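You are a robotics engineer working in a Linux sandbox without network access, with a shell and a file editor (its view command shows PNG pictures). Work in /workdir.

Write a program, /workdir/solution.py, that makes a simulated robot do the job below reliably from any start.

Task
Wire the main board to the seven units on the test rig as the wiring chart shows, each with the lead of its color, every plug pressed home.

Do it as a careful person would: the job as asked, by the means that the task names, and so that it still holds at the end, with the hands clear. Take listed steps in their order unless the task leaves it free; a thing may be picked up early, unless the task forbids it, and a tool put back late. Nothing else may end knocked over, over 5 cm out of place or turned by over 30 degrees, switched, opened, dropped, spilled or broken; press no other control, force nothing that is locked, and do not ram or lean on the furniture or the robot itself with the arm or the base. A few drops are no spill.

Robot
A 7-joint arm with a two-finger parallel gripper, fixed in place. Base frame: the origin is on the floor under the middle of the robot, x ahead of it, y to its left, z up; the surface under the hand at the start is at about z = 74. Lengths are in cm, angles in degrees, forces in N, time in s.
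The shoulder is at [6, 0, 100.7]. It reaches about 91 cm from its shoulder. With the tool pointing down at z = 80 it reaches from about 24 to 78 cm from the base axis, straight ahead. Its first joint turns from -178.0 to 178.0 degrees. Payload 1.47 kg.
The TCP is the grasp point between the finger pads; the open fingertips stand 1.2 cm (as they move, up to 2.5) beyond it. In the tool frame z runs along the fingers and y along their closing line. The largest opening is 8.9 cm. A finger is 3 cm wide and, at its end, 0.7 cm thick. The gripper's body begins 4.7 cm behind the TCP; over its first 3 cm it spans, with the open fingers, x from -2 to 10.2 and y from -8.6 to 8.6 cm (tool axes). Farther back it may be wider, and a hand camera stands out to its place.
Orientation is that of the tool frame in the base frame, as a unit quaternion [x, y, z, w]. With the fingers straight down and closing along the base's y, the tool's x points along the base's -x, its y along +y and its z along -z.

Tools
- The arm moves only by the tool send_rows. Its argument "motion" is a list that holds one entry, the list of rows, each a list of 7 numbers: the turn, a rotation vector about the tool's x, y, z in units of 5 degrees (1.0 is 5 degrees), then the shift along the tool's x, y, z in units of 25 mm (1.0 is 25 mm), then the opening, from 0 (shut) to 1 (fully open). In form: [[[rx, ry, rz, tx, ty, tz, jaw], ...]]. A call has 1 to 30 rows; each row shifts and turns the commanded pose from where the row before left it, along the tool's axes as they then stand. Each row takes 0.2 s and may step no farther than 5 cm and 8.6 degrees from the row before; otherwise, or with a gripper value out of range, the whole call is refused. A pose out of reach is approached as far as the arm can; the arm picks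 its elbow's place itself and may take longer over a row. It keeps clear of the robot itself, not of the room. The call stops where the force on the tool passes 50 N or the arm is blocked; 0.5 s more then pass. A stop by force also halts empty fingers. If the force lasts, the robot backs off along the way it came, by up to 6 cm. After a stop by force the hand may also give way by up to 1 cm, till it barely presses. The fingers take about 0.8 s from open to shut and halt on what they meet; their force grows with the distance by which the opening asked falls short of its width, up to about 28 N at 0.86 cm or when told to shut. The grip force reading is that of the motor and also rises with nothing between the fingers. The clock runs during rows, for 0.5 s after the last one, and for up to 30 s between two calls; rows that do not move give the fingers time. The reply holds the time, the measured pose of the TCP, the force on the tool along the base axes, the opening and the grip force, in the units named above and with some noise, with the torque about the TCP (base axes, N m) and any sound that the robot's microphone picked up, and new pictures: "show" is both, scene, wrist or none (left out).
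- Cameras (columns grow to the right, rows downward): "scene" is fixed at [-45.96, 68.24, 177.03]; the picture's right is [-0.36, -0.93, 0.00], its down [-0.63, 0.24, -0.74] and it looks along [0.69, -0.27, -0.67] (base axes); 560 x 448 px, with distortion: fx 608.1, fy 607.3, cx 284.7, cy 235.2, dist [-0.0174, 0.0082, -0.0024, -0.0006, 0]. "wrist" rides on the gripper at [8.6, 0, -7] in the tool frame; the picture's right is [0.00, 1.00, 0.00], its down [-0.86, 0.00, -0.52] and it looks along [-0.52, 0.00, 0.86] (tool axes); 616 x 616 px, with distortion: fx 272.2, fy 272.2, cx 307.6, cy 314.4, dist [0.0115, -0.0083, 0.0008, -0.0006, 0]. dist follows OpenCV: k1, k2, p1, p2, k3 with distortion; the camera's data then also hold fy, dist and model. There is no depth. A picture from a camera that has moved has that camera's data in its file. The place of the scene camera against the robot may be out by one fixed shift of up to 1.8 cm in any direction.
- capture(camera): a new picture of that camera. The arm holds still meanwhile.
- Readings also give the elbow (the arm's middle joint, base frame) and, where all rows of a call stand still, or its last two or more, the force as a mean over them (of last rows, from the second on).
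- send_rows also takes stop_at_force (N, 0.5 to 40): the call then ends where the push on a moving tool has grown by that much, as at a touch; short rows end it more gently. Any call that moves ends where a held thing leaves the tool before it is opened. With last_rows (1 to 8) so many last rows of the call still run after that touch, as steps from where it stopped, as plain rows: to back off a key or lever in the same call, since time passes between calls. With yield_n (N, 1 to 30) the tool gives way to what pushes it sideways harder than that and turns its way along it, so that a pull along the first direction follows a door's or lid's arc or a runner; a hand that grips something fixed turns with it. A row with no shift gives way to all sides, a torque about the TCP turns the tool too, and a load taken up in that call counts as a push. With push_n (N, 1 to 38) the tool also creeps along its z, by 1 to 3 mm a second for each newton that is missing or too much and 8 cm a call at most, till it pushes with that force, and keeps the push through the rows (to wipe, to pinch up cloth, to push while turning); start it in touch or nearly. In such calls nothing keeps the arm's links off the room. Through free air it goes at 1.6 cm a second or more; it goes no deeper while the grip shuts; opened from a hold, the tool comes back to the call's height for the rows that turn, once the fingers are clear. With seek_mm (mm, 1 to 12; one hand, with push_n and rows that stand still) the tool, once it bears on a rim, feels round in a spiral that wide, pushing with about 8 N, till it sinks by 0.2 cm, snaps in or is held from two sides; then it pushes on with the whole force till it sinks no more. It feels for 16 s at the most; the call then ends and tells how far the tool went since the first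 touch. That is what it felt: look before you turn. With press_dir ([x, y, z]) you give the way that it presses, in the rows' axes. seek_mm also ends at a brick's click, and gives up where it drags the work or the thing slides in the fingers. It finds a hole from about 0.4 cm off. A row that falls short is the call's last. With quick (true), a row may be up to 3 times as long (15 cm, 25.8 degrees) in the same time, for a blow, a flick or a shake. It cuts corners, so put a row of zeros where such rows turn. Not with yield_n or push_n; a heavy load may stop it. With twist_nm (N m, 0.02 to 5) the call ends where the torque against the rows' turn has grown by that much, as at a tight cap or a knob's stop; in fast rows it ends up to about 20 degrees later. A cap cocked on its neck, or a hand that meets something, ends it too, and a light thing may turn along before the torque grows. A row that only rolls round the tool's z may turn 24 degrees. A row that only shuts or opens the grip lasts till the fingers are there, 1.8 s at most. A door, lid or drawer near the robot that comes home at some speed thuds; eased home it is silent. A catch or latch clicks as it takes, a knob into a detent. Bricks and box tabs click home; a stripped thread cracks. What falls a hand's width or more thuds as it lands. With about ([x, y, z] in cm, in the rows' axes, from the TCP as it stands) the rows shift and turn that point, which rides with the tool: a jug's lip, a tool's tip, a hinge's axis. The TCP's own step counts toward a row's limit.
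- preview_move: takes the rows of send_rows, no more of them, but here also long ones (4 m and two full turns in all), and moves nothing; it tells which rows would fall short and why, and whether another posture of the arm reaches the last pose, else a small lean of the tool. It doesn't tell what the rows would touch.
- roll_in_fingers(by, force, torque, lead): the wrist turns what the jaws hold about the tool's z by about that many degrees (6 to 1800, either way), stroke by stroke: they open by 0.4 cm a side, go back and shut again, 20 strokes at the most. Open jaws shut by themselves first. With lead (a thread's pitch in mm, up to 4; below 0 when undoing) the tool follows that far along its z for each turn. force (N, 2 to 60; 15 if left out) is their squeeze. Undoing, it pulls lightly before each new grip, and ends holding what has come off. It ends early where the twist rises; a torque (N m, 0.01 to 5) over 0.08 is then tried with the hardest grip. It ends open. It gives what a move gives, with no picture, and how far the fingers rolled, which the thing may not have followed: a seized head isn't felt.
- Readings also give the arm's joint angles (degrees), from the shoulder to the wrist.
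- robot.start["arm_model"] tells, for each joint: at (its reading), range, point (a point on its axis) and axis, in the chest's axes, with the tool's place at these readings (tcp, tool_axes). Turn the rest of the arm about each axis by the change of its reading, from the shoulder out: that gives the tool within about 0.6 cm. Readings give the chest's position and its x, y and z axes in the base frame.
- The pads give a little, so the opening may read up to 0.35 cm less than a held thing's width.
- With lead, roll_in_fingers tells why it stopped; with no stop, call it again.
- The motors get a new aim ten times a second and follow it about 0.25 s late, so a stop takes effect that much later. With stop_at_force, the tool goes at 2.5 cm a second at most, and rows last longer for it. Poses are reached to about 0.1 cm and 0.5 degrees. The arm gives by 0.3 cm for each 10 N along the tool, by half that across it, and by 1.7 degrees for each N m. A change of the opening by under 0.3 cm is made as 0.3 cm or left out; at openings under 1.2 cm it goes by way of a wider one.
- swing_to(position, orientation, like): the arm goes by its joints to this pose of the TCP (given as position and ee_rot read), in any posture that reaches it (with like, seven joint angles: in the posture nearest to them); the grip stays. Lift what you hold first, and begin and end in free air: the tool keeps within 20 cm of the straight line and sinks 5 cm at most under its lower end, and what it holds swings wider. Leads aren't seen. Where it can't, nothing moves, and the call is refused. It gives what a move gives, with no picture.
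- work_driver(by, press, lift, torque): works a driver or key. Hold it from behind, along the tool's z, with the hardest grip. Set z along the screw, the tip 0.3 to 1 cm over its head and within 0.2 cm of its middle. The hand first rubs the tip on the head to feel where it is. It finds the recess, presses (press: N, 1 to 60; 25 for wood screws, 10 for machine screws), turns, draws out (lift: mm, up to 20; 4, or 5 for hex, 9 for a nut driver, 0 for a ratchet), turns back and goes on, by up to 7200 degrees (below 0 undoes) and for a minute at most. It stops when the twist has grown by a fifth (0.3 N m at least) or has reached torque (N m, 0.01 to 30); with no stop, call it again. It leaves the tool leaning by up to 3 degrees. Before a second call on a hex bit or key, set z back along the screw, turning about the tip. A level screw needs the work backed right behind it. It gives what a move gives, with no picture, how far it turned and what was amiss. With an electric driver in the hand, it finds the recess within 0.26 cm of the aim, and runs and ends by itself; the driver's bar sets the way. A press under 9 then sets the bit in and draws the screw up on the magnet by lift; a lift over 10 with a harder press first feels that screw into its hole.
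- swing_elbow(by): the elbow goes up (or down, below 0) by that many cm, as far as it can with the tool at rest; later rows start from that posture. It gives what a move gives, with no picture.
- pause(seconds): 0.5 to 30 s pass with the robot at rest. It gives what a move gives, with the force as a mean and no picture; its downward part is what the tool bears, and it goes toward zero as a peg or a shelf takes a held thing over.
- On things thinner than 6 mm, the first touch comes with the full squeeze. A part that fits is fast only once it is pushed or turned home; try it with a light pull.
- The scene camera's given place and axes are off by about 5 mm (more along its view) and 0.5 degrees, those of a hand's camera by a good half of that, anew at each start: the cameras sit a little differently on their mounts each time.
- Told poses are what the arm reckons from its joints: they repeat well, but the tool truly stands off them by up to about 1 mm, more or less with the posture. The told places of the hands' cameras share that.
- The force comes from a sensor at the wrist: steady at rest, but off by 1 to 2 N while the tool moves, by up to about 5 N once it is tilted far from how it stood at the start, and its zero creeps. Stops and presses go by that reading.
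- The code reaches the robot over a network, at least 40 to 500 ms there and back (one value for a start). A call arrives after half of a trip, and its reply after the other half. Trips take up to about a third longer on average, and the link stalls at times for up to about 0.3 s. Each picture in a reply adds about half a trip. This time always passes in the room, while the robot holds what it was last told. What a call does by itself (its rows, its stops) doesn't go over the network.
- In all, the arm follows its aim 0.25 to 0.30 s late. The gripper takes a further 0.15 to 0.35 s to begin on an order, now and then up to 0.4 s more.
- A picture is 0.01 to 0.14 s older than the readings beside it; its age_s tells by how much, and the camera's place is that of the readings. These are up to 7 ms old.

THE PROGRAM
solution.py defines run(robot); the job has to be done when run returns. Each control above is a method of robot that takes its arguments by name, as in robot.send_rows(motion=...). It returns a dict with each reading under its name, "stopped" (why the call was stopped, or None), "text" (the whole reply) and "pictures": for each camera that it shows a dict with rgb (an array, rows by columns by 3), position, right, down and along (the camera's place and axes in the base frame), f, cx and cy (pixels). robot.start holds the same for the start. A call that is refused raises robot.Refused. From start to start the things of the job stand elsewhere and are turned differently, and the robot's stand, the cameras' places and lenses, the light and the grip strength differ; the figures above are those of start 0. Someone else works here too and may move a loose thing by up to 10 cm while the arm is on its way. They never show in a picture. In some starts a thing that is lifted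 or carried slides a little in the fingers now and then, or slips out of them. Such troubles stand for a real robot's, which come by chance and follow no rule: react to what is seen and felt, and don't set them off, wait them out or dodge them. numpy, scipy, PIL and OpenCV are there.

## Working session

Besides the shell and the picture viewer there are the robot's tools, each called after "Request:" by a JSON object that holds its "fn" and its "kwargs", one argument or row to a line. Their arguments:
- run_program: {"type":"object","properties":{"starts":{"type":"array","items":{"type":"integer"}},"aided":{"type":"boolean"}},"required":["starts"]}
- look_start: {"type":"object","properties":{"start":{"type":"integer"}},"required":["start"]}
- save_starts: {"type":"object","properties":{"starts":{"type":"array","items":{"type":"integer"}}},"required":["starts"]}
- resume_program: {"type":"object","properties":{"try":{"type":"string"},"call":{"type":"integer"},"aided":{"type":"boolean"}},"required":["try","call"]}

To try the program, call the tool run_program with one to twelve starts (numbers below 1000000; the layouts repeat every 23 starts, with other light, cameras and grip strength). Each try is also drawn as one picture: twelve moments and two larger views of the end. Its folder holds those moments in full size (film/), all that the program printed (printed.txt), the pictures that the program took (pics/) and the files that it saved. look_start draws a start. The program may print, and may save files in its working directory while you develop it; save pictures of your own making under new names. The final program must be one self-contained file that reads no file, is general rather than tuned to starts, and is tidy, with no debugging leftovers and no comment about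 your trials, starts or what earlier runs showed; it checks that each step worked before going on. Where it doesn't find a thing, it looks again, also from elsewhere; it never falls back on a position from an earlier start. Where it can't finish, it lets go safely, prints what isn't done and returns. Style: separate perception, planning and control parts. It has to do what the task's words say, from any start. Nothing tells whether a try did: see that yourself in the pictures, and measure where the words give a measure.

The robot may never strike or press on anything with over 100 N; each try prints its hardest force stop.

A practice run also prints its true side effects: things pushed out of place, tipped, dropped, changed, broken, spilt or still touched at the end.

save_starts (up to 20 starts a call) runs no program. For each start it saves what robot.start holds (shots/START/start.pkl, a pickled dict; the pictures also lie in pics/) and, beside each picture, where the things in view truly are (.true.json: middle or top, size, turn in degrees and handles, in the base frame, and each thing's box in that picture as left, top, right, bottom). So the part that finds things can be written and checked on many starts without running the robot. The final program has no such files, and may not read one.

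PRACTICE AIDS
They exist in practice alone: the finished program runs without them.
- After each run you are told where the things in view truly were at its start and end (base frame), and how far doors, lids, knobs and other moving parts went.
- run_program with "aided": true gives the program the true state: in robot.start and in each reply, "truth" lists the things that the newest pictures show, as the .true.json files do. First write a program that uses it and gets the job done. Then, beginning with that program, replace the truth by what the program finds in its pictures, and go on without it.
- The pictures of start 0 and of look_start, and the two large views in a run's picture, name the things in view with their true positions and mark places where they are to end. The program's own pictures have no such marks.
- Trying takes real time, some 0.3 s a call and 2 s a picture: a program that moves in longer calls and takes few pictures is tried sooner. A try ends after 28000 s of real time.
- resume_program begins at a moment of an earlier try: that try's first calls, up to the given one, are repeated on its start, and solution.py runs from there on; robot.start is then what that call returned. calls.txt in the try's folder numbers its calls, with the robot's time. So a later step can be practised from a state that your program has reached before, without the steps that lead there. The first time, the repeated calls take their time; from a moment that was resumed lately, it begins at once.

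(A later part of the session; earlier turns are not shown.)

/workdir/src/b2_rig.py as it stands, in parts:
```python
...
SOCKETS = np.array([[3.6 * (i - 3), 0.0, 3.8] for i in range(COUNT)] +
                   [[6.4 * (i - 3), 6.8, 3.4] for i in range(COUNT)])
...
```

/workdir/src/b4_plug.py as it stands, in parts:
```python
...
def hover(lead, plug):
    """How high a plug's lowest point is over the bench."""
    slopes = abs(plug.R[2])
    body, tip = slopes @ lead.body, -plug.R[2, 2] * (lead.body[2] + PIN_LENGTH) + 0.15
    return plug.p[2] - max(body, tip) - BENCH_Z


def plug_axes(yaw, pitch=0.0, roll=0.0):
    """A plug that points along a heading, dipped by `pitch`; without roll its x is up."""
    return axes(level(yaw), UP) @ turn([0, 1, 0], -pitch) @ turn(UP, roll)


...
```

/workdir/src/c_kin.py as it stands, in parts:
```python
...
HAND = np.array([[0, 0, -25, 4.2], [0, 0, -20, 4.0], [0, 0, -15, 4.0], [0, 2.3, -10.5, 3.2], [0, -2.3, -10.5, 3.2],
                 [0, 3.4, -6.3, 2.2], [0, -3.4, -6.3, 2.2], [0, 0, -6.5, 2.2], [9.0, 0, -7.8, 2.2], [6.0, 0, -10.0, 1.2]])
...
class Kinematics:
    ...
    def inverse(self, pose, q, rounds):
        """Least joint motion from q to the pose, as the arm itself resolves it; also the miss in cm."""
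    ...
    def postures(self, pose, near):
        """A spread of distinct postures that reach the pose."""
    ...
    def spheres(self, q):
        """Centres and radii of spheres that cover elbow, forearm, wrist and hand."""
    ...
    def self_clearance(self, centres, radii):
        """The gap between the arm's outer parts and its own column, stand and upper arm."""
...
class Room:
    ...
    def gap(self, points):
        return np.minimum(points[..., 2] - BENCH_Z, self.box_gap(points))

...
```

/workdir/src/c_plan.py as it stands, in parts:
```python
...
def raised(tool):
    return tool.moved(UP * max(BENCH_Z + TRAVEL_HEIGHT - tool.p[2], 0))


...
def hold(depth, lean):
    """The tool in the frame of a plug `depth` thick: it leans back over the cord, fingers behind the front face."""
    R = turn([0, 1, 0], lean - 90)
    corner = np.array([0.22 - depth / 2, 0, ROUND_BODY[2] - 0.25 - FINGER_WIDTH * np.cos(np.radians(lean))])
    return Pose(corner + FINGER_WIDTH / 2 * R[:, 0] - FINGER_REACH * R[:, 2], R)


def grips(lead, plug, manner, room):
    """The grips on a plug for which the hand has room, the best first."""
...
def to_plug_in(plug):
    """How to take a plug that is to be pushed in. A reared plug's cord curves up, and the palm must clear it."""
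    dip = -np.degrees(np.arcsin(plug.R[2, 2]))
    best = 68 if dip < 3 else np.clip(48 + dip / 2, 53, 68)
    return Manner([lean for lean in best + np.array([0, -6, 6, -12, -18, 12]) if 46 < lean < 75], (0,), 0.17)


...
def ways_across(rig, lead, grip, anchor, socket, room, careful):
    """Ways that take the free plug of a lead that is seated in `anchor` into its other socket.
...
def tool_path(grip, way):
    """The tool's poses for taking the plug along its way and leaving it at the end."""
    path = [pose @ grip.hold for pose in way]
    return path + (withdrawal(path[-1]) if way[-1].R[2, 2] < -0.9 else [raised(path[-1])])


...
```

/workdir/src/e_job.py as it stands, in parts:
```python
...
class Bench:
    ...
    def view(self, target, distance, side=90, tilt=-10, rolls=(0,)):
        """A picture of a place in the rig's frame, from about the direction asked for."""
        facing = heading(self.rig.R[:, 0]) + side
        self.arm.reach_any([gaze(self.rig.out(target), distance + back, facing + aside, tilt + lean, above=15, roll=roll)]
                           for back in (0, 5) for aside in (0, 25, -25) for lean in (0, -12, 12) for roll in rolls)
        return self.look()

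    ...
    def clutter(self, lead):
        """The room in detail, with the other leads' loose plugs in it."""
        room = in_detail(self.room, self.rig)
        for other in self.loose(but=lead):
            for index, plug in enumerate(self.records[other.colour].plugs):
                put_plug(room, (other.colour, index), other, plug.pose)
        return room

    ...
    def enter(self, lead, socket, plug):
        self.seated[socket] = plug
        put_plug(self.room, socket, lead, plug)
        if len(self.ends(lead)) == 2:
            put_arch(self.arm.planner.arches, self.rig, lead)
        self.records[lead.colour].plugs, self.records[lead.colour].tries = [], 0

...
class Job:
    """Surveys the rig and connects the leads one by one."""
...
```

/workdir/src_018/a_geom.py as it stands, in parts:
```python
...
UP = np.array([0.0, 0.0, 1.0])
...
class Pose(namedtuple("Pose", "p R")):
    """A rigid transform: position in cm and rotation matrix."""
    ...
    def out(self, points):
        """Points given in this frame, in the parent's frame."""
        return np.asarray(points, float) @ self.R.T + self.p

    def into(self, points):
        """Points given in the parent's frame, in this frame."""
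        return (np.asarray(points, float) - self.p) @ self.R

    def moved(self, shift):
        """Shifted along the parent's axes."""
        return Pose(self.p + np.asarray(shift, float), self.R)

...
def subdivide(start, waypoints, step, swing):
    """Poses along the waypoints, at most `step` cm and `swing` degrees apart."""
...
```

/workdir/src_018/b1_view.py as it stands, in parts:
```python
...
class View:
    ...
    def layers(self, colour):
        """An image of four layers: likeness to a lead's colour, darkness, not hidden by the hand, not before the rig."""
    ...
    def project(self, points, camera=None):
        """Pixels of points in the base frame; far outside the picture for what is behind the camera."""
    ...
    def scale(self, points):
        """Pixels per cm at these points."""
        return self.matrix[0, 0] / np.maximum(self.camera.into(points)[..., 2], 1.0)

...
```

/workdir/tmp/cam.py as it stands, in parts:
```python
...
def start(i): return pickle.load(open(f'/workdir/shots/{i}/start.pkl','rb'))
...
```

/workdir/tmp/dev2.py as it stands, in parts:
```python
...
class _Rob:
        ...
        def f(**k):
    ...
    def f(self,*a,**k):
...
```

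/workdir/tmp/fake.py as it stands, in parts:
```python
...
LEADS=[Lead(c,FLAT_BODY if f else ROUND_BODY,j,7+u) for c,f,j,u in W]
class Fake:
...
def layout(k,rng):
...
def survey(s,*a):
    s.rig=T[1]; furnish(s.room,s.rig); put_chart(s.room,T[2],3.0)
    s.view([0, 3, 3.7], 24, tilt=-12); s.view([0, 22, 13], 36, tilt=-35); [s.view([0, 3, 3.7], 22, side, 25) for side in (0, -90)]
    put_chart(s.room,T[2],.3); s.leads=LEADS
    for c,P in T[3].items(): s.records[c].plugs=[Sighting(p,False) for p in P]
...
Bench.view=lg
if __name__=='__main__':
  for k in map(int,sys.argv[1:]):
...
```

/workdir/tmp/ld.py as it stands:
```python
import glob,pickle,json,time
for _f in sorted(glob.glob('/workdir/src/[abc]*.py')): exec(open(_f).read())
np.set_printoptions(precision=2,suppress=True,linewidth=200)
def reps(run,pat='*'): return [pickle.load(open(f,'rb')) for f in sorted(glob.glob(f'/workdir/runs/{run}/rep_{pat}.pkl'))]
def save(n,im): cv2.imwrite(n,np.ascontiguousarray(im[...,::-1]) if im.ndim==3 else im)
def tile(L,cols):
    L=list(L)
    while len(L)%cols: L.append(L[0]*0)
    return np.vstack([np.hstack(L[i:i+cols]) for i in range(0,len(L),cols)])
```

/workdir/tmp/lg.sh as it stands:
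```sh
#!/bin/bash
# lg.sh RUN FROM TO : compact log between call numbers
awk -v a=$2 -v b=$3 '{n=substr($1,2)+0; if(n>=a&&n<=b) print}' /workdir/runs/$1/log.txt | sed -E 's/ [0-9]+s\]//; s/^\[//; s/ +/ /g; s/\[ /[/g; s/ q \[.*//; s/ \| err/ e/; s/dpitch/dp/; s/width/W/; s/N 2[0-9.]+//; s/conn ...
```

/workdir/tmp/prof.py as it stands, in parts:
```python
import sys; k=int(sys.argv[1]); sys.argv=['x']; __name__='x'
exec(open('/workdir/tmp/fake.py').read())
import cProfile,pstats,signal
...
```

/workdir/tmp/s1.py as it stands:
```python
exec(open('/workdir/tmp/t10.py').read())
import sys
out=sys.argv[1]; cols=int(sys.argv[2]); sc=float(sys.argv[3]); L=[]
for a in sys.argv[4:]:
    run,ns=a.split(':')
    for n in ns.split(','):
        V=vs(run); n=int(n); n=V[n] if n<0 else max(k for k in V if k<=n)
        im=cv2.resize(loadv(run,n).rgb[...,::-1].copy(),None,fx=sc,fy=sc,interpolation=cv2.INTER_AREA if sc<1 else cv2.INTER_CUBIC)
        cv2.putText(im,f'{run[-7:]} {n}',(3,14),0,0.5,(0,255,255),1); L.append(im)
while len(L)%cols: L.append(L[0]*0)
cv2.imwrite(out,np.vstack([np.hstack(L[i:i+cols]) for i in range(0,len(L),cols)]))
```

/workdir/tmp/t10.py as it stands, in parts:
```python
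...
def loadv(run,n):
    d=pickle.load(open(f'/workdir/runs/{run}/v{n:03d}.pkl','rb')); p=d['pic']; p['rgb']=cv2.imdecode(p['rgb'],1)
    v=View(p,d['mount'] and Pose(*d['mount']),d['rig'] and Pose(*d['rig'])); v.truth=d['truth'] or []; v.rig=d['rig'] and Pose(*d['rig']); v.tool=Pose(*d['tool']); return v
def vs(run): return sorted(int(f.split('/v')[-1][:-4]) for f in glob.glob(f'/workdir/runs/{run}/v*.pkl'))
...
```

View /workdir/tmp/o.png

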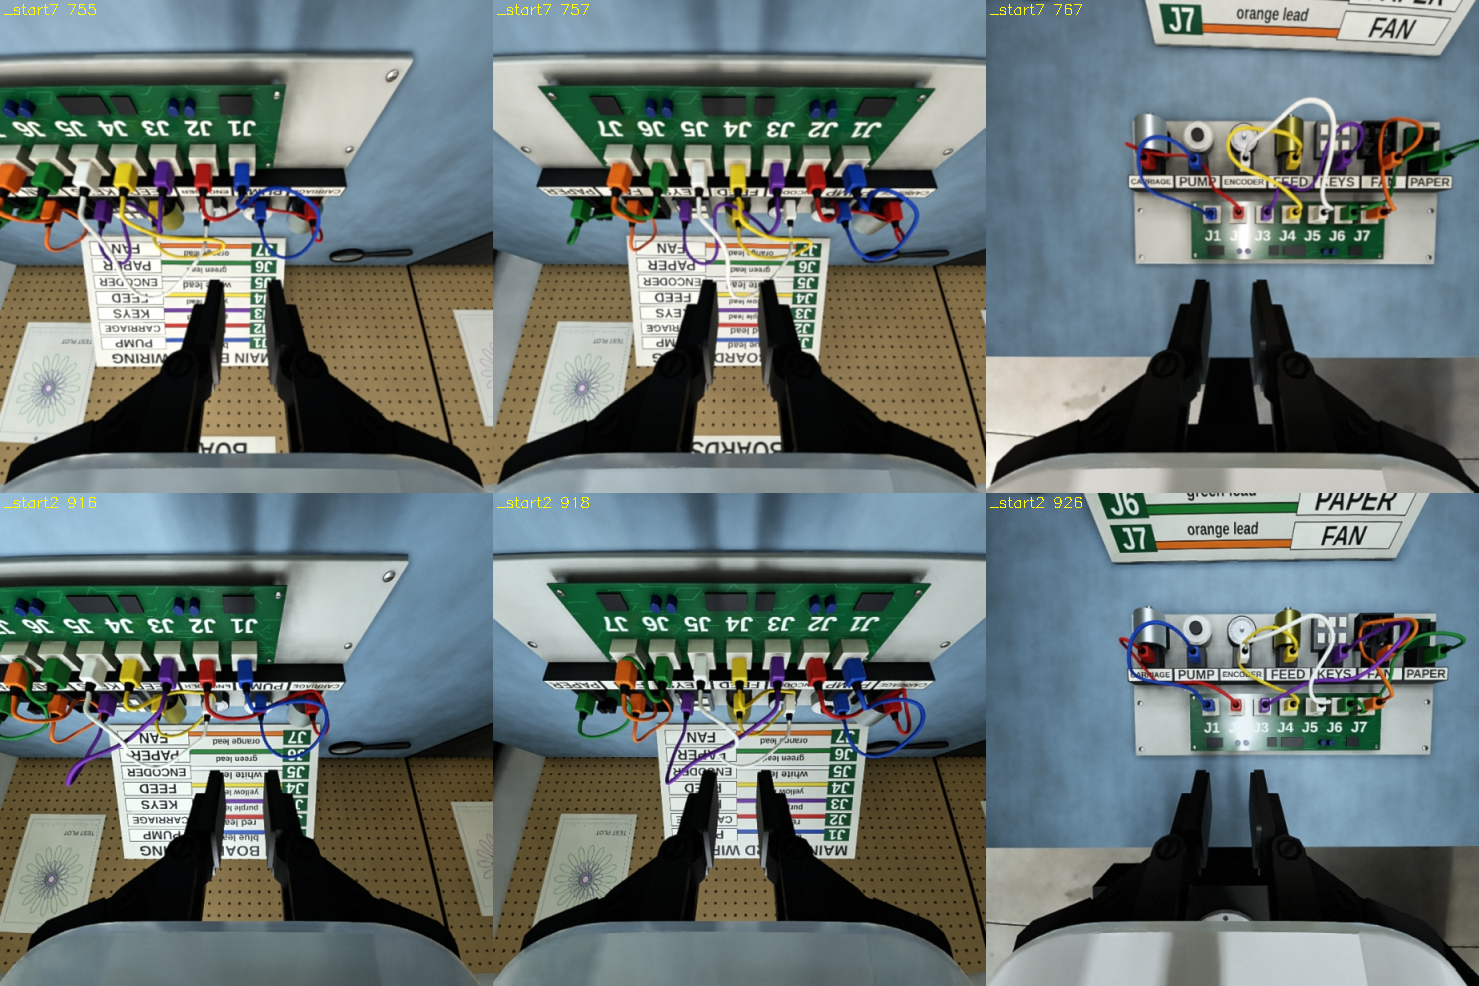

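```bash
cd /workdir && cat > tmp/t61.py <<'E'
exec(open('/workdir/tmp/t10.py').read())
import sys
L=[]
def crop(view,p,h,size):
    c=view.project(p); s=view.scale(p)*h; k=size/(2*s)
    M=np.array([[k,0,size/2-k*c[0]],[0,k,size/2-k*c[1]]]); im=cv2.warpAffine(view.rgb,M,(size,size),flags=cv2.INTER_CUBIC); return (255*(im/255)**.7).astype(np.uint8)
for a in sys.argv[1:]:
    run,k,n=a.split(':'); V=vs(run); n=int(n); V=V[-5:] if n<0 else [v for v in V if v<=n][-5:]
    for m in V:
        v=loadv(run,m); L.append(crop(v,v.rig.out(SOCKETS[int(k)]+UP*.6),3.5,280))
save('tmp/a.png',tile(L,5))
E
python tmp/t61.py 019_start7:8:-1 019_start11:8:-1 019_start2:9:-1 019_start2:6:-1; tmp/lg.sh 019_start11 450 500 260|grep -E "press|IN|carr|grasp";  tmp/lg.sh 019_start2 240 290 260; tmp/lg.sh 019_start7 540 597; grep -h "check" runs/019_start2/log.txt | tail -1 | cut -c200-
```

```text
471 press 0.98/0 0.88/2 0.73/4 0.64/6 0.51/9 0.44/11 0.39/13 0.20/16 0.19/19 0.17/24 0.04/23r-4 -0.09/23r-4 -0.25/22r-4 -0.28/25r-4 -0.11/22r+8 0.07/21r+6 0.19/22r+5 0.28/22r+5 0.08/21r-8 0.07/23 0.06/26 -0.02/30
476 IN off [-0.08 -0.05 -0.16]
500 press -0.01/3 -0.01/7 -0.03/11 -0.06/13 -0.10/16 -0.15/18 -0.20/22
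241 grasped lean 68 w 1.8 open 3.4 tipx -0.87 W 1.79  e [-0.2 0.07 0.14] dp -1
243 carried side 180 w 1.79 e [-0.02 -0. 0.13] dp -1
267 press 1.13/0 0.97/2 0.88/5 0.84/10 0.81/14 0.60/15 0.56/19 0.38/20 0.34/23 0.20/23r-4 0.13/24r-4 0.01/24r-4 -0.15/24r-4 0.03/22r+8 0.17/21r+6 0.25/19r+5 0.24/25 0.23/23r+5 -0.02/21snapr-8
267 HOME off [0.2 0.03 -0.1 ]
272 == board red
278 inspect red [30.7 21.1 0.7] [90. -0. 0.] h 0.0 e [0. -0.1 0.06] dp 0
286 grasped lean 68 w 1.4 open 3.0 tipx -0.49 W 1.4  e [0. -0.15 0.06] dp 0
289 carried side 180 w 1.4 e [0.01 0.01 0.07] dp -1
548 press 0.98/0 0.92/3 0.78/7 0.62/9 0.54/12 0.49/15 0.09/12snap 0.08/15 0.06/20
548 HOME off [-0.04 0.02 -0.09]
552 == other_end blue
558 inspect blue [6.2 -10.1 1.2] [-84. 26. 87.] h 0.0 e [-0.06 -0.02 0.01] dp -1
567 grasped lean 61 w 1.4 open 3.0 tipx -0.91 W 1.43  e [0. -0.02 -0.02] dp -1
569 carried side -90 w 1.41 e [0.05 0.02 0.04] dp -3
J q0.3 h-0.09(0.0/1) whU q0.6 h0.33(0.3/4) grJ q0.8 h0.07 grU q0.9 h0.03 orJ q0.8 h0.30 orU q0.4 h-0.03 | proud [9, 6] out []
```

View /workdir/tmp/a.png

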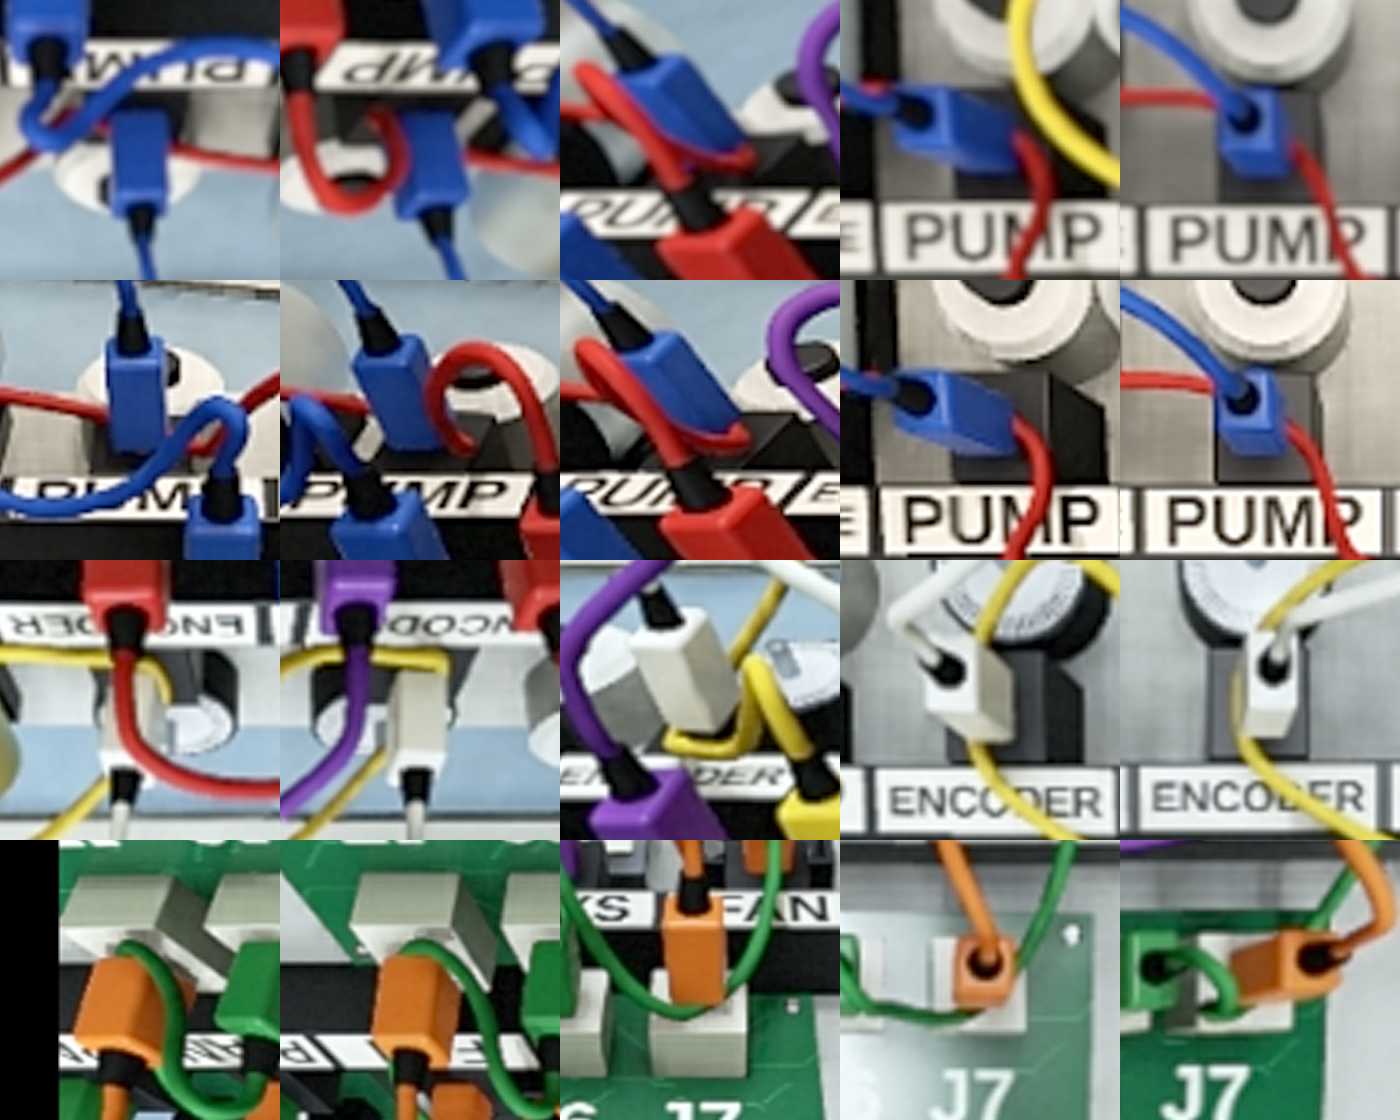

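```bash
cd /workdir && cat > tmp/t62.py <<'E'
exec(open('/workdir/tmp/t10.py').read())
import sys
L=[]
def crop(view,p,h,size):
    c=view.project(p); s=view.scale(p)*h; k=size/(2*s)
    M=np.array([[k,0,size/2-k*c[0]],[0,k,size/2-k*c[1]]]); im=cv2.warpAffine(view.rgb,M,(size,size),flags=cv2.INTER_CUBIC); im=(255*(im/255)**.7).astype(np.uint8)
    for z in (0,2,4,6): cv2.circle(im,tuple((view.project(p+UP*z)@M[:,:2].T+M[:,2]).round().astype(int).tolist()),2,(255,0,255),-1)
    return im
for a in sys.argv[1:]:
    run,k,n=a.split(':'); V=vs(run); n=int(n); V=[v for v in V if v<=n][-14:]; C=[]
    for m in V[::-1]:
        v=loadv(run,m); p=v.rig.out(SOCKETS[int(k)]); c=v.project(p)
        if 10<c[0]<606 and 10<c[1]<480:
            im=crop(v,p,9,300); cv2.putText(im,f'{m} {v.rig.into(v.camera.p).round()}',(3,14),0,0.45,(0,255,255),1); C.append(im)
    L+=(C+[C[0]*0]*5)[:5][::-1]
save('tmp/a.png',tile(L,5))
E
python tmp/t62.py 019_start7:8:569 019_start11:8:456 019_start2:9:243 019_start2:6:585
```

```text
(no output)
```

View /workdir/tmp/a.png

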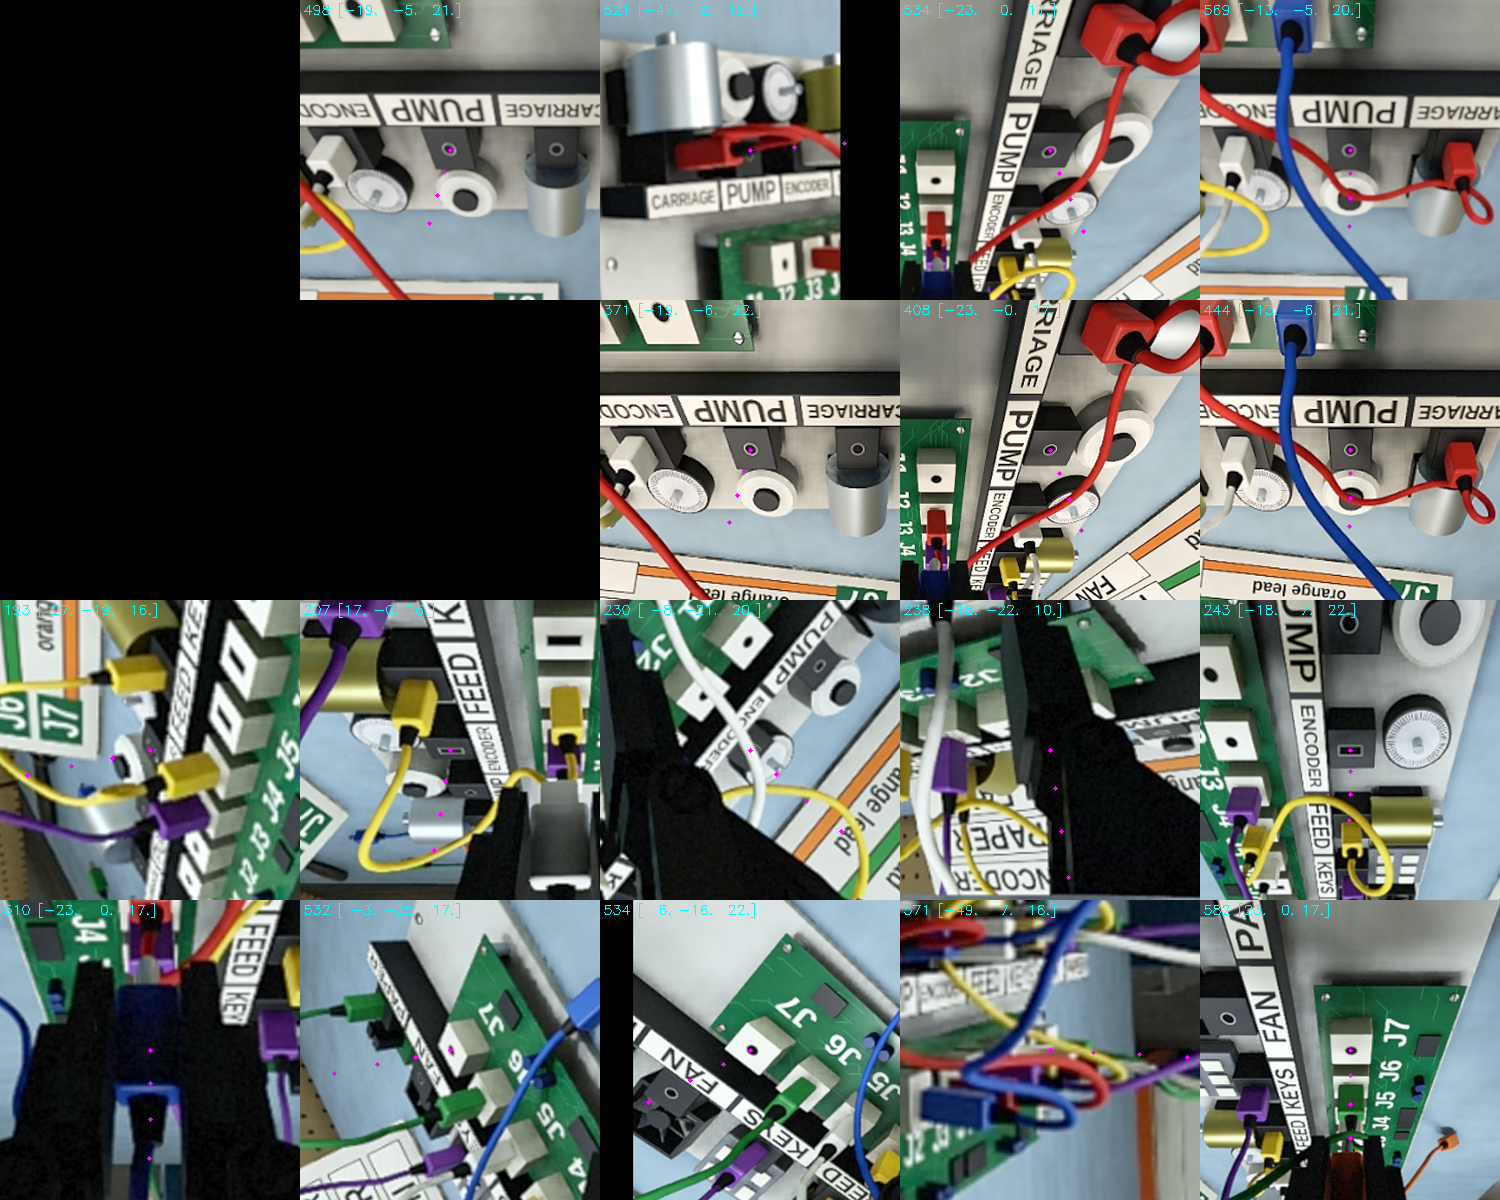

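```bash
cd /workdir && tmp/lg.sh 019_start5 440 582 200 | awk '/press/{n++; if(n>4&&n<18) next} {print}'; echo; tmp/lg.sh 019_start3 280 375 160 | awk '/press/{n++; if(n>3&&n<11) next} {print}'; echo; grep -E "^\[5(7[0-9]|8[0-5]|9[2-9]) " runs/019_start11/log.txt | cut -c1-260
```

```text
442 == other_end green
448 inspect green [-11.6 -12. 1.1] [-133. 26. 179.] h 0.0 
448 no grip
454 grasped lean 20 w 1.8 open 3.4 tipx -0.82 W 1.84  
454 == lay_down green
456 carried side 243 w 1.84 
459 == other_end green
460 swing [-39. -1. -11. 74. 19. 102. -19.] off 14.0 None
465 inspect green [0.3 -13.8 1.4] [-64. 36. -171.] h 0.0 
465 no grip
473 grasped lean 20 w 1.8 open 3.4 tipx -0.82 W 1.8  
473 == lay_down green
475 carried side -63 w 1.8 
478 == other_end green
483 inspect green [13.8 -14.4 1.1] [-31. 6. -152.] h 0.0 
492 grasped lean 20 w 1.8 open 3.4 tipx -0.51 W 1.8  
492 == lay_down green
494 carried side 243 w 1.8 
497 == other_end green
505 inspect green [-0.2 -14.8 1.1] [-86. 27. 180.] h 0.0 
514 grasped lean 67 w 1.8 open 3.4 tipx -0.97 W 1.8  
516 carried side 180 w 1.8 
531 press 1.33/-0 1.30/3 1.30/6 1.29/10 1.29/12 1.25/16 1.20/18 1.15/21 1.11/20r-4 1.02/20r-4
545 press 1.32/0 1.15/1 1.14/5 1.14/9 1.12/12 1.10/14 1.03/16 1.03/18 0.95/21 0.91/21r-4 0.86/21r-4
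572 press 1.16/0 0.96/0 0.75/3 0.74/5 0.73/10 0.75/12 0.71/16 0.60/16 0.50/18 0.41/20 0.33/20r-4 0.02/18r-4 0.01/22 -0.11/21r-4 -0.21/22r-4 -0.01/20r+8 0.11/20r+6 0.20/21r+5 0.24/20r+5 0.24/22 0.17/23
579 holds False
579 SETBACK insert the plug did not go into its socket w 1.8
581 > heard pop, thud F [0.3, 0.4, 0.7] w 1.8

284 inspect green [13.9 -14.1 0.9] [-32. 8. 174.] h 0.0 
293 grasped lean 20 w 1.8 open 3.4 tipx -0.70 W 1.88  
293 == lay_down green
295 carried side 243 w 1.88 
298 == other_end green
304 inspect green [-0.1 -15.8 1. ] [-87. 13. -168.] h 0.0 
312 grasped lean 54 w 1.8 open 3.4 tipx -0.57 W 1.88  
314 carried side 180 w 1.88 
343 press 0.84/0 0.80/3 0.76/6 0.73/10 0.71/13 0.69/15 0.64/19 0.64/22 0.29/19r-4 0.18/21 -0.06/20r-4 -0.27/21 -0.57/18r-4 -0.57/21 -0.65/24r-4 -0.53/20r+8 -0.4
350 holds False
350 SETBACK insert the plug did not go into its socket w 1.84
355 == other_end green
368 inspect green [2.5 -8.5 1.1] [28. 17. -165.] h 0.0 

[578 1026s] SETBACK grasp the fingers did not close squarely on the green plug w 0.0 q [ 26.  52. -49.  94.  34.  95. 110.]
[582 1039s]   SHORT  can: row 15 (row 15: the arm is stretched; short by 0.4 cm and 0.0 degrees)
[583 1040s]   SHORT  can: row 1 (row 1: the arm is stretched; short by 2.4 cm and 0.0 degrees)
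[583 1040s] == connect_other_end green
[584 1041s]   SHORT  can: row 1 (row 1: the arm is stretched; short by 2.1 cm and 0.0 degrees)
[584 1041s] SETBACK inspect the arm fell short of its aim w 0.0 q [-11.  66. -15.  21.  18. 134. 132.]
[585 1042s]   SHORT  can: row 1 (row 1: the arm is stretched; short by 1.8 cm and 0.0 degrees)
[585 1042s] SETBACK inspect the arm fell short of its aim w 0.0 q [-11.  64. -10.  24.  14. 133. 133.]
[592 1049s]   SHORT  can: row 1 (row 1: the arm is stretched; short by 0.7 cm and 0.0 degrees)
[592 1049s] SETBACK inspect the arm fell short of its aim w 0.0 q [-13.  62.  -0.  21.   7. 137. 136.]
```

```bash
cd /workdir && grep -E "rig |HOME|grasped|carried" runs/019_start10/log.txt | sed -E 's/ +/ /g; s/N 2[0-9.]+//' | cut -c1-120 | head -44;  tmp/lg.sh 019_start10 750 870 150 | grep -v "== "
```

```text
[12 24s] rig [ 44.84 -18.99 73.97] -89.9 mount [ 0.07 -0.22 -0.2 ] [-0.13 -0. 0.16] grip None b1 r0 p4f y3 w2f g6f o5 
[32 65s] grasped lean 20 w 1.4 open 3.0 tipx -0.48 width 1.41  | err [-0. -0.04 0.22] dpitch 0
[36 81s] carried side 0 w 1.41 | err [0.03 0.05 0.21] dpitch -3
[56 119s] grasped lean 68 w 1.4 open 3.0 tipx -0.74 width 1.41  | err [-0.01 -0.04 0.05] dpitch 2
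[74 153s] grasped lean 20 w 1.4 open 3.0 tipx -0.14 width 1.41  | err [-0. -0.13 0.1 ] dpitch 0
[77 163s] carried side 180 w 1.41 | err [ 0.1 -0.03 0.11] dpitch 0
[96 198s] grasped lean 20 w 1.4 open 3.0 tipx -0.65 width 1.41  | err [-0.02 -0.24 0.03] dpitch 0
[99 208s] carried side 180 w 1.41 | err [ 0.07 -0. -0.01] dpitch 1
[112 232s] grasped lean 68 w 1.8 open 3.4 tipx -0.38 width 1.81  | err [ 0. 0.07 -0.15] dpitch 0
[116 247s] carried side 180 w 1.81 | err [ 0.1 -0.03 -0.05] dpitch -1
[153 306s] HOME off [-0.08 -0.09 0.05]
[170 337s] grasped lean 64 w 1.2 open 2.8 tipx -0.80 width 1.2  | err [-0.11 -0.12 0.2 ] dpitch -11
[172 343s] carried side -90 w 1.2 | err [0.06 0.06 0.25] dpitch -17
[251 478s] grasped lean 61 w 1.2 open 2.8 tipx -1.18 width 1.2  | err [-0.04 -0.05 0.18] dpitch -2
[253 483s] carried side -90 w 1.2 | err [ 0.06 -0.06 0.12] dpitch -4
[268 508s] HOME off [-0.04 -0.02 -0.1 ]
[288 546s] grasped lean 40 w 1.4 open 3.0 tipx -0.24 width 1.41  | err [-0. 0.06 -0.03] dpitch 0
[291 560s] carried side 180 w 1.41 | err [-0.01 0.02 -0.06] dpitch 0
[314 603s] grasped lean 68 w 1.4 open 3.0 tipx -0.93 width 1.41  | err [ 0.08 -0.08 -0.06] dpitch 4
[317 613s] carried side 180 w 1.41 | err [ 0.46 -0.02 -0.03] dpitch -6
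[339 649s] HOME off [-0.21 -0.11 0.18]
[361 694s] grasped lean 57 w 1.4 open 3.0 tipx -1.02 width 1.41  | err [0.01 0.12 0.24] dpitch -1
[363 700s] carried side -60 w 1.41 | err [0.07 0.04 0.25] dpitch -1
[377 723s] HOME off [-0. 0.03 -0.23]
[393 753s] grasped lean 68 w 1.4 open 3.0 tipx -0.57 width 1.41  | err [-0. 0.06 -0.08] dpitch 0
[397 768s] carried side 180 w 1.41 | err [ 0.04 0.03 -0.17] dpitch -3
[434 827s] HOME off [-0.1 -0.11 0.12]
[453 862s] grasped lean 55 w 1.4 open 3.0 tipx -0.54 width 1.41  | err [-0.01 -0.08 0.12] dpitch 0
[455 867s] carried side -90 w 1.41 | err [ 0.1 -0.06 0.26] dpitch -5
[495 932s] HOME off [-0.23 0. -0.16]
[518 984s] grasped lean 50 w 1.8 open 3.4 tipx -0.43 width 1.81  | err [-0. 0.12 -0.05] dpitch 0
[522 999s] carried side 0 w 1.81 | err [ 0.05 0. -0.05] dpitch -1
[553 1050s] HOME off [0.34 0.1 0.15]
[572 1102s] grasped lean 20 w 1.8 open 3.4 tipx -0.33 width 1.84  | err [ 0. -0.14 0.15] dpitch 2
[574 1106s] carried side -63 w 1.84 | err [-0.01 -0.03 0.14] dpitch 1
[592 1166s] grasped lean 20 w 1.8 open 3.4 tipx -0.16 width 1.84  | err [-0.09 0.16 0.05] dpitch 1
[594 1172s] carried side 243 w 1.84 | err [-0.12 0.14 -0.01] dpitch 0
[612 1235s] grasped lean 20 w 1.8 open 3.4 tipx -0.94 width 1.84  | err [ 0.03 -0.05 0.13] dpitch 1
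[614 1238s] carried side -63 w 1.84 | err [0.06 0.04 0.14] dpitch 1
[629 1275s] grasped lean 65 w 1.8 open 3.4 tipx -0.41 width 1.84  | err [-0.23 0.2 0.13] dpitch -7
[632 1285s] carried side 180 w 1.84 | err [-0.24 0.04 0.17] dpitch -8
[672 1349s] HOME off [ 0.08 -0.09 -0.06]
[695 1392s] grasped lean 68 w 1.8 open 3.4 tipx -0.44 width 1.81  
[698 1405s] carried side 0 w 1.81 
757 inspect green [-5.9 -13.8 1.6] [-117. 41. 178.] h 0.0 
766 SETBACK grasp the fingers did not close squarely on the green plug w 0.29
777 inspect green [-6.3 -16.5 0.9] [-103. 9. 174.] h 0.0 
777 no grip
783 grasped lean 20 w 1.8 open 3.4 tipx -0.32 W 1.84  
785 carried side -63 w 1.84 
793 inspect green [13.8 -13.6 0.8] [-20. 5. 174.] h 0.0 
802 SETBACK grasp the fingers did not close squarely on the green plug w 0.4
812 inspect green [13.6 -13.9 0.6] [-24. -0. 0.] h 0.0 
812 no grip
821 grasped lean 40 w 1.8 open 3.4 tipx -0.07 W 1.77  
823 carried side 243 w 1.77 
831 inspect green [-0.4 -14.9 1. ] [-72. 16. -176.] h 0.0 
833 REFUSED swing_to it found no way there; nothing moved [57. 26. -74. 125. -57. 139. 47.]
838 grasped lean 62 w 1.8 open 3.4 tipx -0.76 W 1.84  
838 SETBACK carry the arm finds no way on with the plug w 1.84
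845 inspect green [-0.2 -15.1 1. ] [-72. 18. 175.] h 0.0 
851 grasped lean 20 w 1.8 open 3.4 tipx -0.87 W 1.81  
853 carried side -63 w 1.81 
860 inspect green [13.8 -13.7 1. ] [-24. 8. 169.] h 0.0 
860 no grip
866 SETBACK grasp the fingers did not close squarely on the green plug w 0.32
```

```bash
cd /workdir && python tmp/s1.py tmp/o.png 4 0.6 019_start10:757,763,765,793,799,801,863,865 019_start11:568,575,577 019_start5:516; ls runs/019_start10/v{7[5-9],80,86}*.pkl | xargs -n1 basename | tr '\n' ' '; python - <<'E'
import pickle,numpy as np
st=pickle.load(open('/workdir/shots/5/start.pkl','rb')); print(st['arm_model']['range'])
E
```

```text
v755.pkl v757.pkl v762.pkl v764.pkl v775.pkl v777.pkl v780.pkl v782.pkl v785.pkl v791.pkl v793.pkl v799.pkl v801.pkl v860.pkl v863.pkl v865.pkl [[-175.0, 175.0], [-116.0, 118.0], [-175.0, 175.0], [-3.0, 181.0], [-175.0, 175.0], [-95.0, 178.0], [-175.0, 175.0]]
```

View /workdir/tmp/o.png

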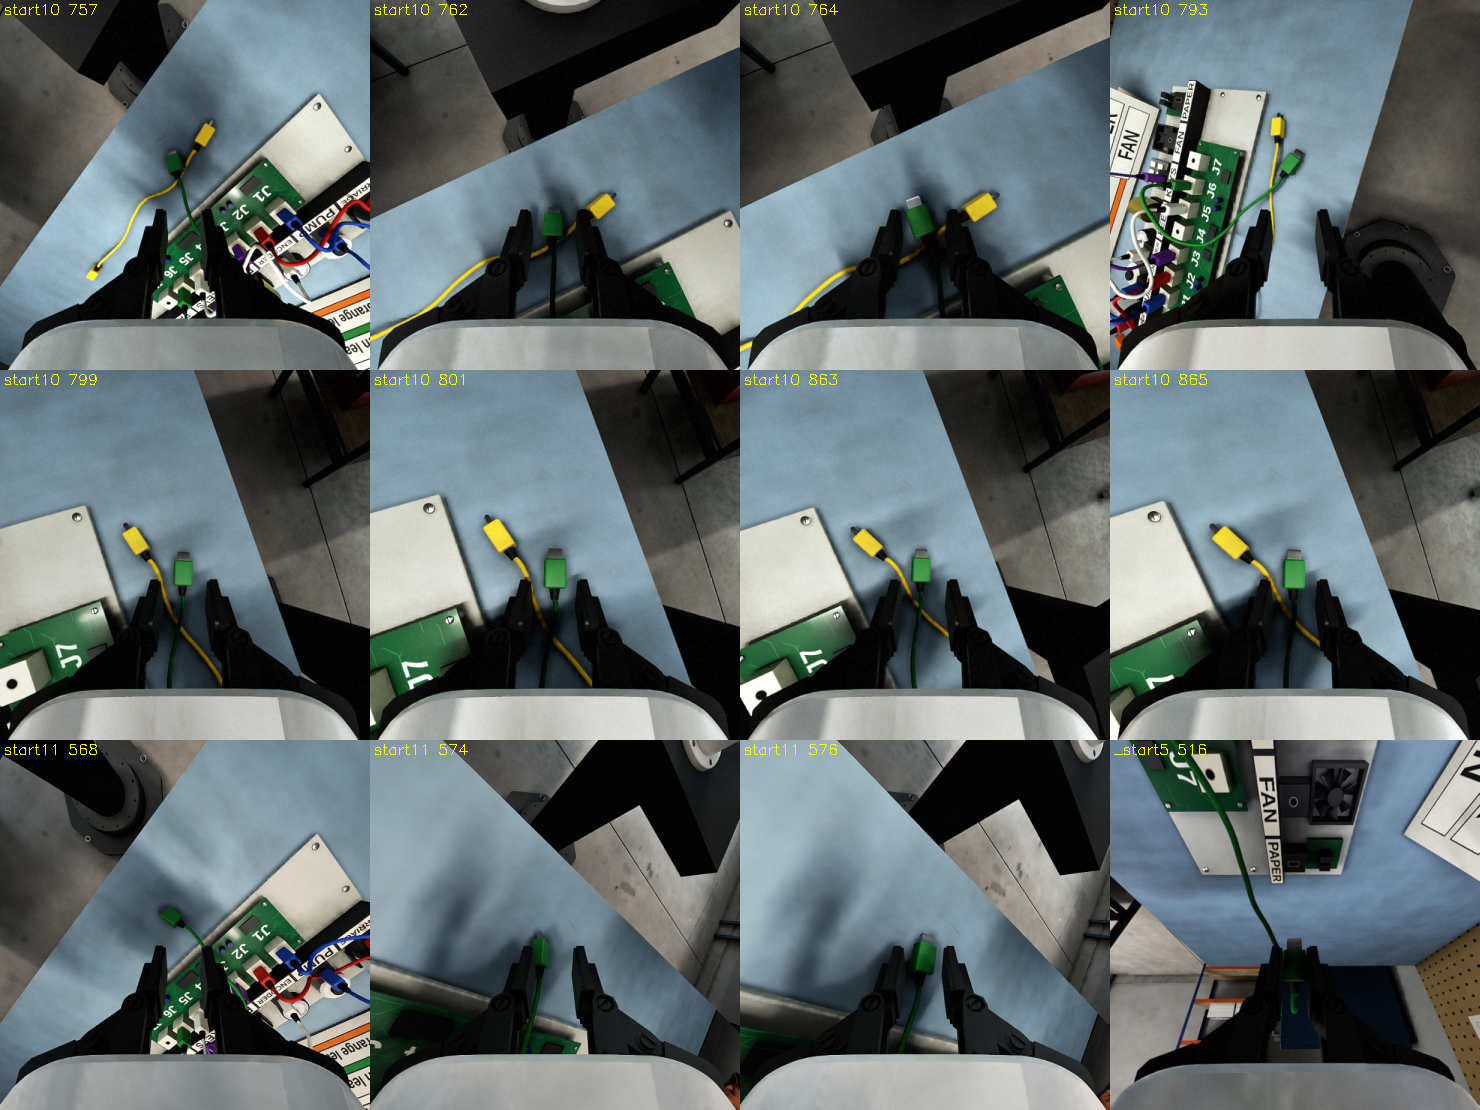

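```bash
cd /workdir && tmp/lg.sh 019_start10 30 105 150; cat > tmp/t63.py <<'E'
import sys; sys.argv=sys.argv[:1]+sys.argv[1:]
src=open('/workdir/tmp/fake.py').read().split("if __name__")[0]; exec(src)
def terms(pl,q):
    m=pl.kinematics; c,r=m.spheres(q); g=pl.room.gap(c)-r; lim=np.minimum(q-m.low,m.high-q)
    return dict(room=g[0,:-len(HAND)].min()-2,hand=g[0,-len(HAND):].min()+1.5,self=m.self_clearance(c,r)[0]-2,**{f'j{i+1}':(lim[0,i]-2)/3 for i in range(7)},q4=(q[0,3]-25)/4)
for k in map(int,sys.argv[1:]):
    rng=np.random.default_rng(k); T=layout(k,rng); f=Fake(T[0]); f.grip=0; j=Job(f); b=j.bench; b.survey(); rig=b.rig; pl=j.arm.planner
    for l in LEADS:
        if l.colour in('purple','yellow','white'):
            for s in (l.board,l.unit): b.enter(l,s,rig@Pose(SOCKETS[s]+UP*1.2,plug_axes(-90,90)))
    l=LEADS[5]; b.enter(l,5,rig@Pose(SOCKETS[5]+UP*1.2,plug_axes(0,90)))
    print('start',k,rig.p.round())
    for u,v,yaw,dip in ((-11.6,-12,-133,26),(0,-14,-80,25),(13.8,-14,-31,8),(20,-13,0,5),(22,-12,-30,15)):
        P=rig@Pose(np.array([u,v,1.]),plug_axes(yaw,dip)); P=P.moved(-UP*hover(l,P)); G=[g for g in grips(l,P,to_plug_in(P),b.clutter(l)) if g.width>1.5][:3]; res=[]
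        for g in G:
            tool=g.plug@g.hold; best=(-99,'')
            for way in ways_across(rig,l,g,5,13,j.room,True):
                path=[raised(tool),tool.moved(8*UP),tool]+tool_path(g,way)
                for q in pl.kinematics.postures(path[0],j.arm.q):
                    q=q[None]; w=(99,'')
                    poses=subdivide(path[0],path[1:],4,10)
                    for i,pose in enumerate(poses):
                        q,miss=pl.kinematics.inverse(pose,q,3); t=terms(pl,q); t['miss']=-9 if miss[0]>.3 else 99; n=min(t,key=t.get)
                        if t[n]<w[0]: w=(t[n],f'{n}@{i}/{len(poses)}')
                        if w[0]<best[0] or w[0]<-3: break
                    if w[0]>best[0]: best=w
            res.append(f'{np.degrees(np.arctan2(g.hold.R[2,2],-g.hold.R[0,2])):.0f}:{best[0]:.1f} {best[1]}')
        print('  ',(u,v,yaw,dip),res,flush=True)
E
(timeout 500 python tmp/t63.py 5 0 > tmp/f0.txt 2>&1 &); timeout 500 python tmp/t63.py 10 11; sleep 5; cat tmp/f0.txt
```

```text
32 grasped lean 20 w 1.4 open 3.0 tipx -0.48 W 1.41  e [-0. -0.04 0.22] dp 0
32 == lay_down yellow
36 carried side 0 w 1.41 e [0.03 0.05 0.21] dp -3
41 scan (36, 6) red:(35,20c)(32,-9c) purple:(36,-9)(44,18)
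41 == board yellow
43 scan (0, -10) yellow:(-15,-12c)(13,-13c) white:(-26,21)(-27,-8)
48 inspect yellow [13.2 -13.4 0.9] [2. 10. -1.] h 0.0 e [-0.01 0.07 0.04] dp 2
56 grasped lean 68 w 1.4 open 3.0 tipx -0.74 W 1.41  e [-0.01 -0.04 0.05] dp 2
57 > stopped in row 13: the held thing left the tool; the commanded pose is now the measured one heard None F [-0.1, -0.5, -0.4] w 0.0
57 SETBACK carry the arm was stopped: stopped in row 13: the held thing left the tool; the commanded pose is now the measured one w 0.0
58 == board yellow
62 scan (0, -10) yellow:(-15,-12c)(13,-16c) white:(-26,21)(-26,-8)
68 inspect yellow [-14.9 -12.1 0.7] [173. -0. 0.] h 0.0 e [0. -0.11 0.09] dp 0
74 grasped lean 20 w 1.4 open 3.0 tipx -0.14 W 1.41  e [-0. -0.13 0.1 ] dp 0
74 == lay_down yellow
77 carried side 180 w 1.41 e [0.1 -0.03 0.11] dp 0
80 == board yellow
84 scan (0, -10) yellow:(-13,-13c)(15,-12c) white:(-26,21)(-26,-8)
90 inspect yellow [-13.1 -13.4 1. ] [178. 11. -1.] h 0.0 e [-0.02 -0.11 0.02] dp 0
96 grasped lean 20 w 1.4 open 3.0 tipx -0.65 W 1.41  e [-0.02 -0.24 0.03] dp 0
96 == lay_down yellow
99 carried side 180 w 1.41 e [0.07 -0. -0.01] dp 1
102 == board purple
start 10 [ 44. -18.  74.]
   (-11.6, -12, -133, 26) ['61:-9.0 miss@13/38', '55:-9.0 miss@14/38', '67:-9.0 miss@10/38']
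   (0, -14, -80, 25) ['60:-9.0 miss@26/30', '55:-3.2 q4@20/30', '66:-9.0 miss@27/30']
   (13.8, -14, -31, 8) ['53:-9.0 miss@19/30', '47:-9.0 miss@19/30', '59:-9.0 miss@25/30']
   (20, -13, 0, 5) ['53:-9.0 miss@18/29', '47:-9.0 miss@18/29', '59:-9.0 miss@24/29']
   (22, -12, -30, 15) ['56:-9.0 miss@24/29', '50:-9.0 miss@18/29', '62:-9.0 miss@25/29']
start 11 [ 58. -10.  74.]
   (-11.6, -12, -133, 26) ['61:-9.0 miss@5/38', '55:-9.0 miss@8/38', '67:-9.0 miss@5/38']
   (0, -14, -80, 25) ['60:-9.0 miss@19/30', '55:-9.0 miss@19/30', '66:-9.0 miss@19/30']
   (13.8, -14, -31, 8) ['53:-9.0 miss@19/30', '47:-9.0 miss@18/30', '59:-9.0 miss@19/30']
   (20, -13, 0, 5) ['53:-9.0 miss@17/29', '47:-9.0 miss@17/29', '59:-9.0 miss@18/29']
   (22, -12, -30, 15) ['56:-9.0 miss@18/29', '50:-9.0 miss@17/29', '62:-9.0 miss@18/29']
start 5 [ 55. -17.  74.]
   (-11.6, -12, -133, 26) ['61:-9.0 miss@3/38', '55:-9.0 miss@4/38', '67:-9.0 miss@2/38']
   (0, -14, -80, 25) ['60:-9.0 miss@19/30', '55:-9.0 miss@18/30', '66:-9.0 miss@19/30']
   (13.8, -14, -31, 8) ['53:-9.0 miss@18/30', '47:-9.0 miss@18/30', '59:-9.0 miss@18/30']
   (20, -13, 0, 5) ['53:-9.0 miss@17/29', '47:-9.0 miss@16/29', '59:-9.0 miss@17/29']
   (22, -12, -30, 15) ['56:-9.0 miss@17/29', '50:-9.0 miss@17/29', '62:-9.0 miss@17/29']
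start 0 [53. 24. 74.]
   (-11.6, -12, -133, 26) ['61:-9.0 miss@3/38', '55:-9.0 miss@4/38', '67:-9.0 miss@27/38']
   (0, -14, -80, 25) ['60:-9.0 miss@18/30', '55:-9.0 miss@18/30', '66:-9.0 miss@19/30']
   (13.8, -14, -31, 8) ['53:-9.0 miss@18/30', '47:-9.0 miss@18/30', '59:-9.0 miss@18/30']
   (20, -13, 0, 5) []
   (22, -12, -30, 15) ['62:-9.0 miss@17/29', '68:-9.0 miss@18/29', '62:-9.0 miss@18/30']
```

```bash
cd /workdir && cat > tmp/t64.py <<'E'
exec(open('/workdir/tmp/t10.py').read())
import sys
L=[]
for a in sys.argv[1:]:
    run,n=a.split(':'); v=loadv(run,int(n)); L+=[v.rgb,(np.dstack([v.layers('white')[...,0]]*3)*255).astype(np.uint8)]
save('tmp/a.png',cv2.resize(tile(L,4),None,fx=.6,fy=.6,interpolation=cv2.INTER_AREA))
E
python tmp/t64.py 019_start10:43 019_start10:41; grep -h "scan (0, -10)" runs/019_start*/log.txt runs/015_start*/log.txt | grep -c "c)"; grep -h "scan (0, -10)" runs/019_start*/log.txt runs/015_start*/log.txt | wc -l
```

```text
31
119
```

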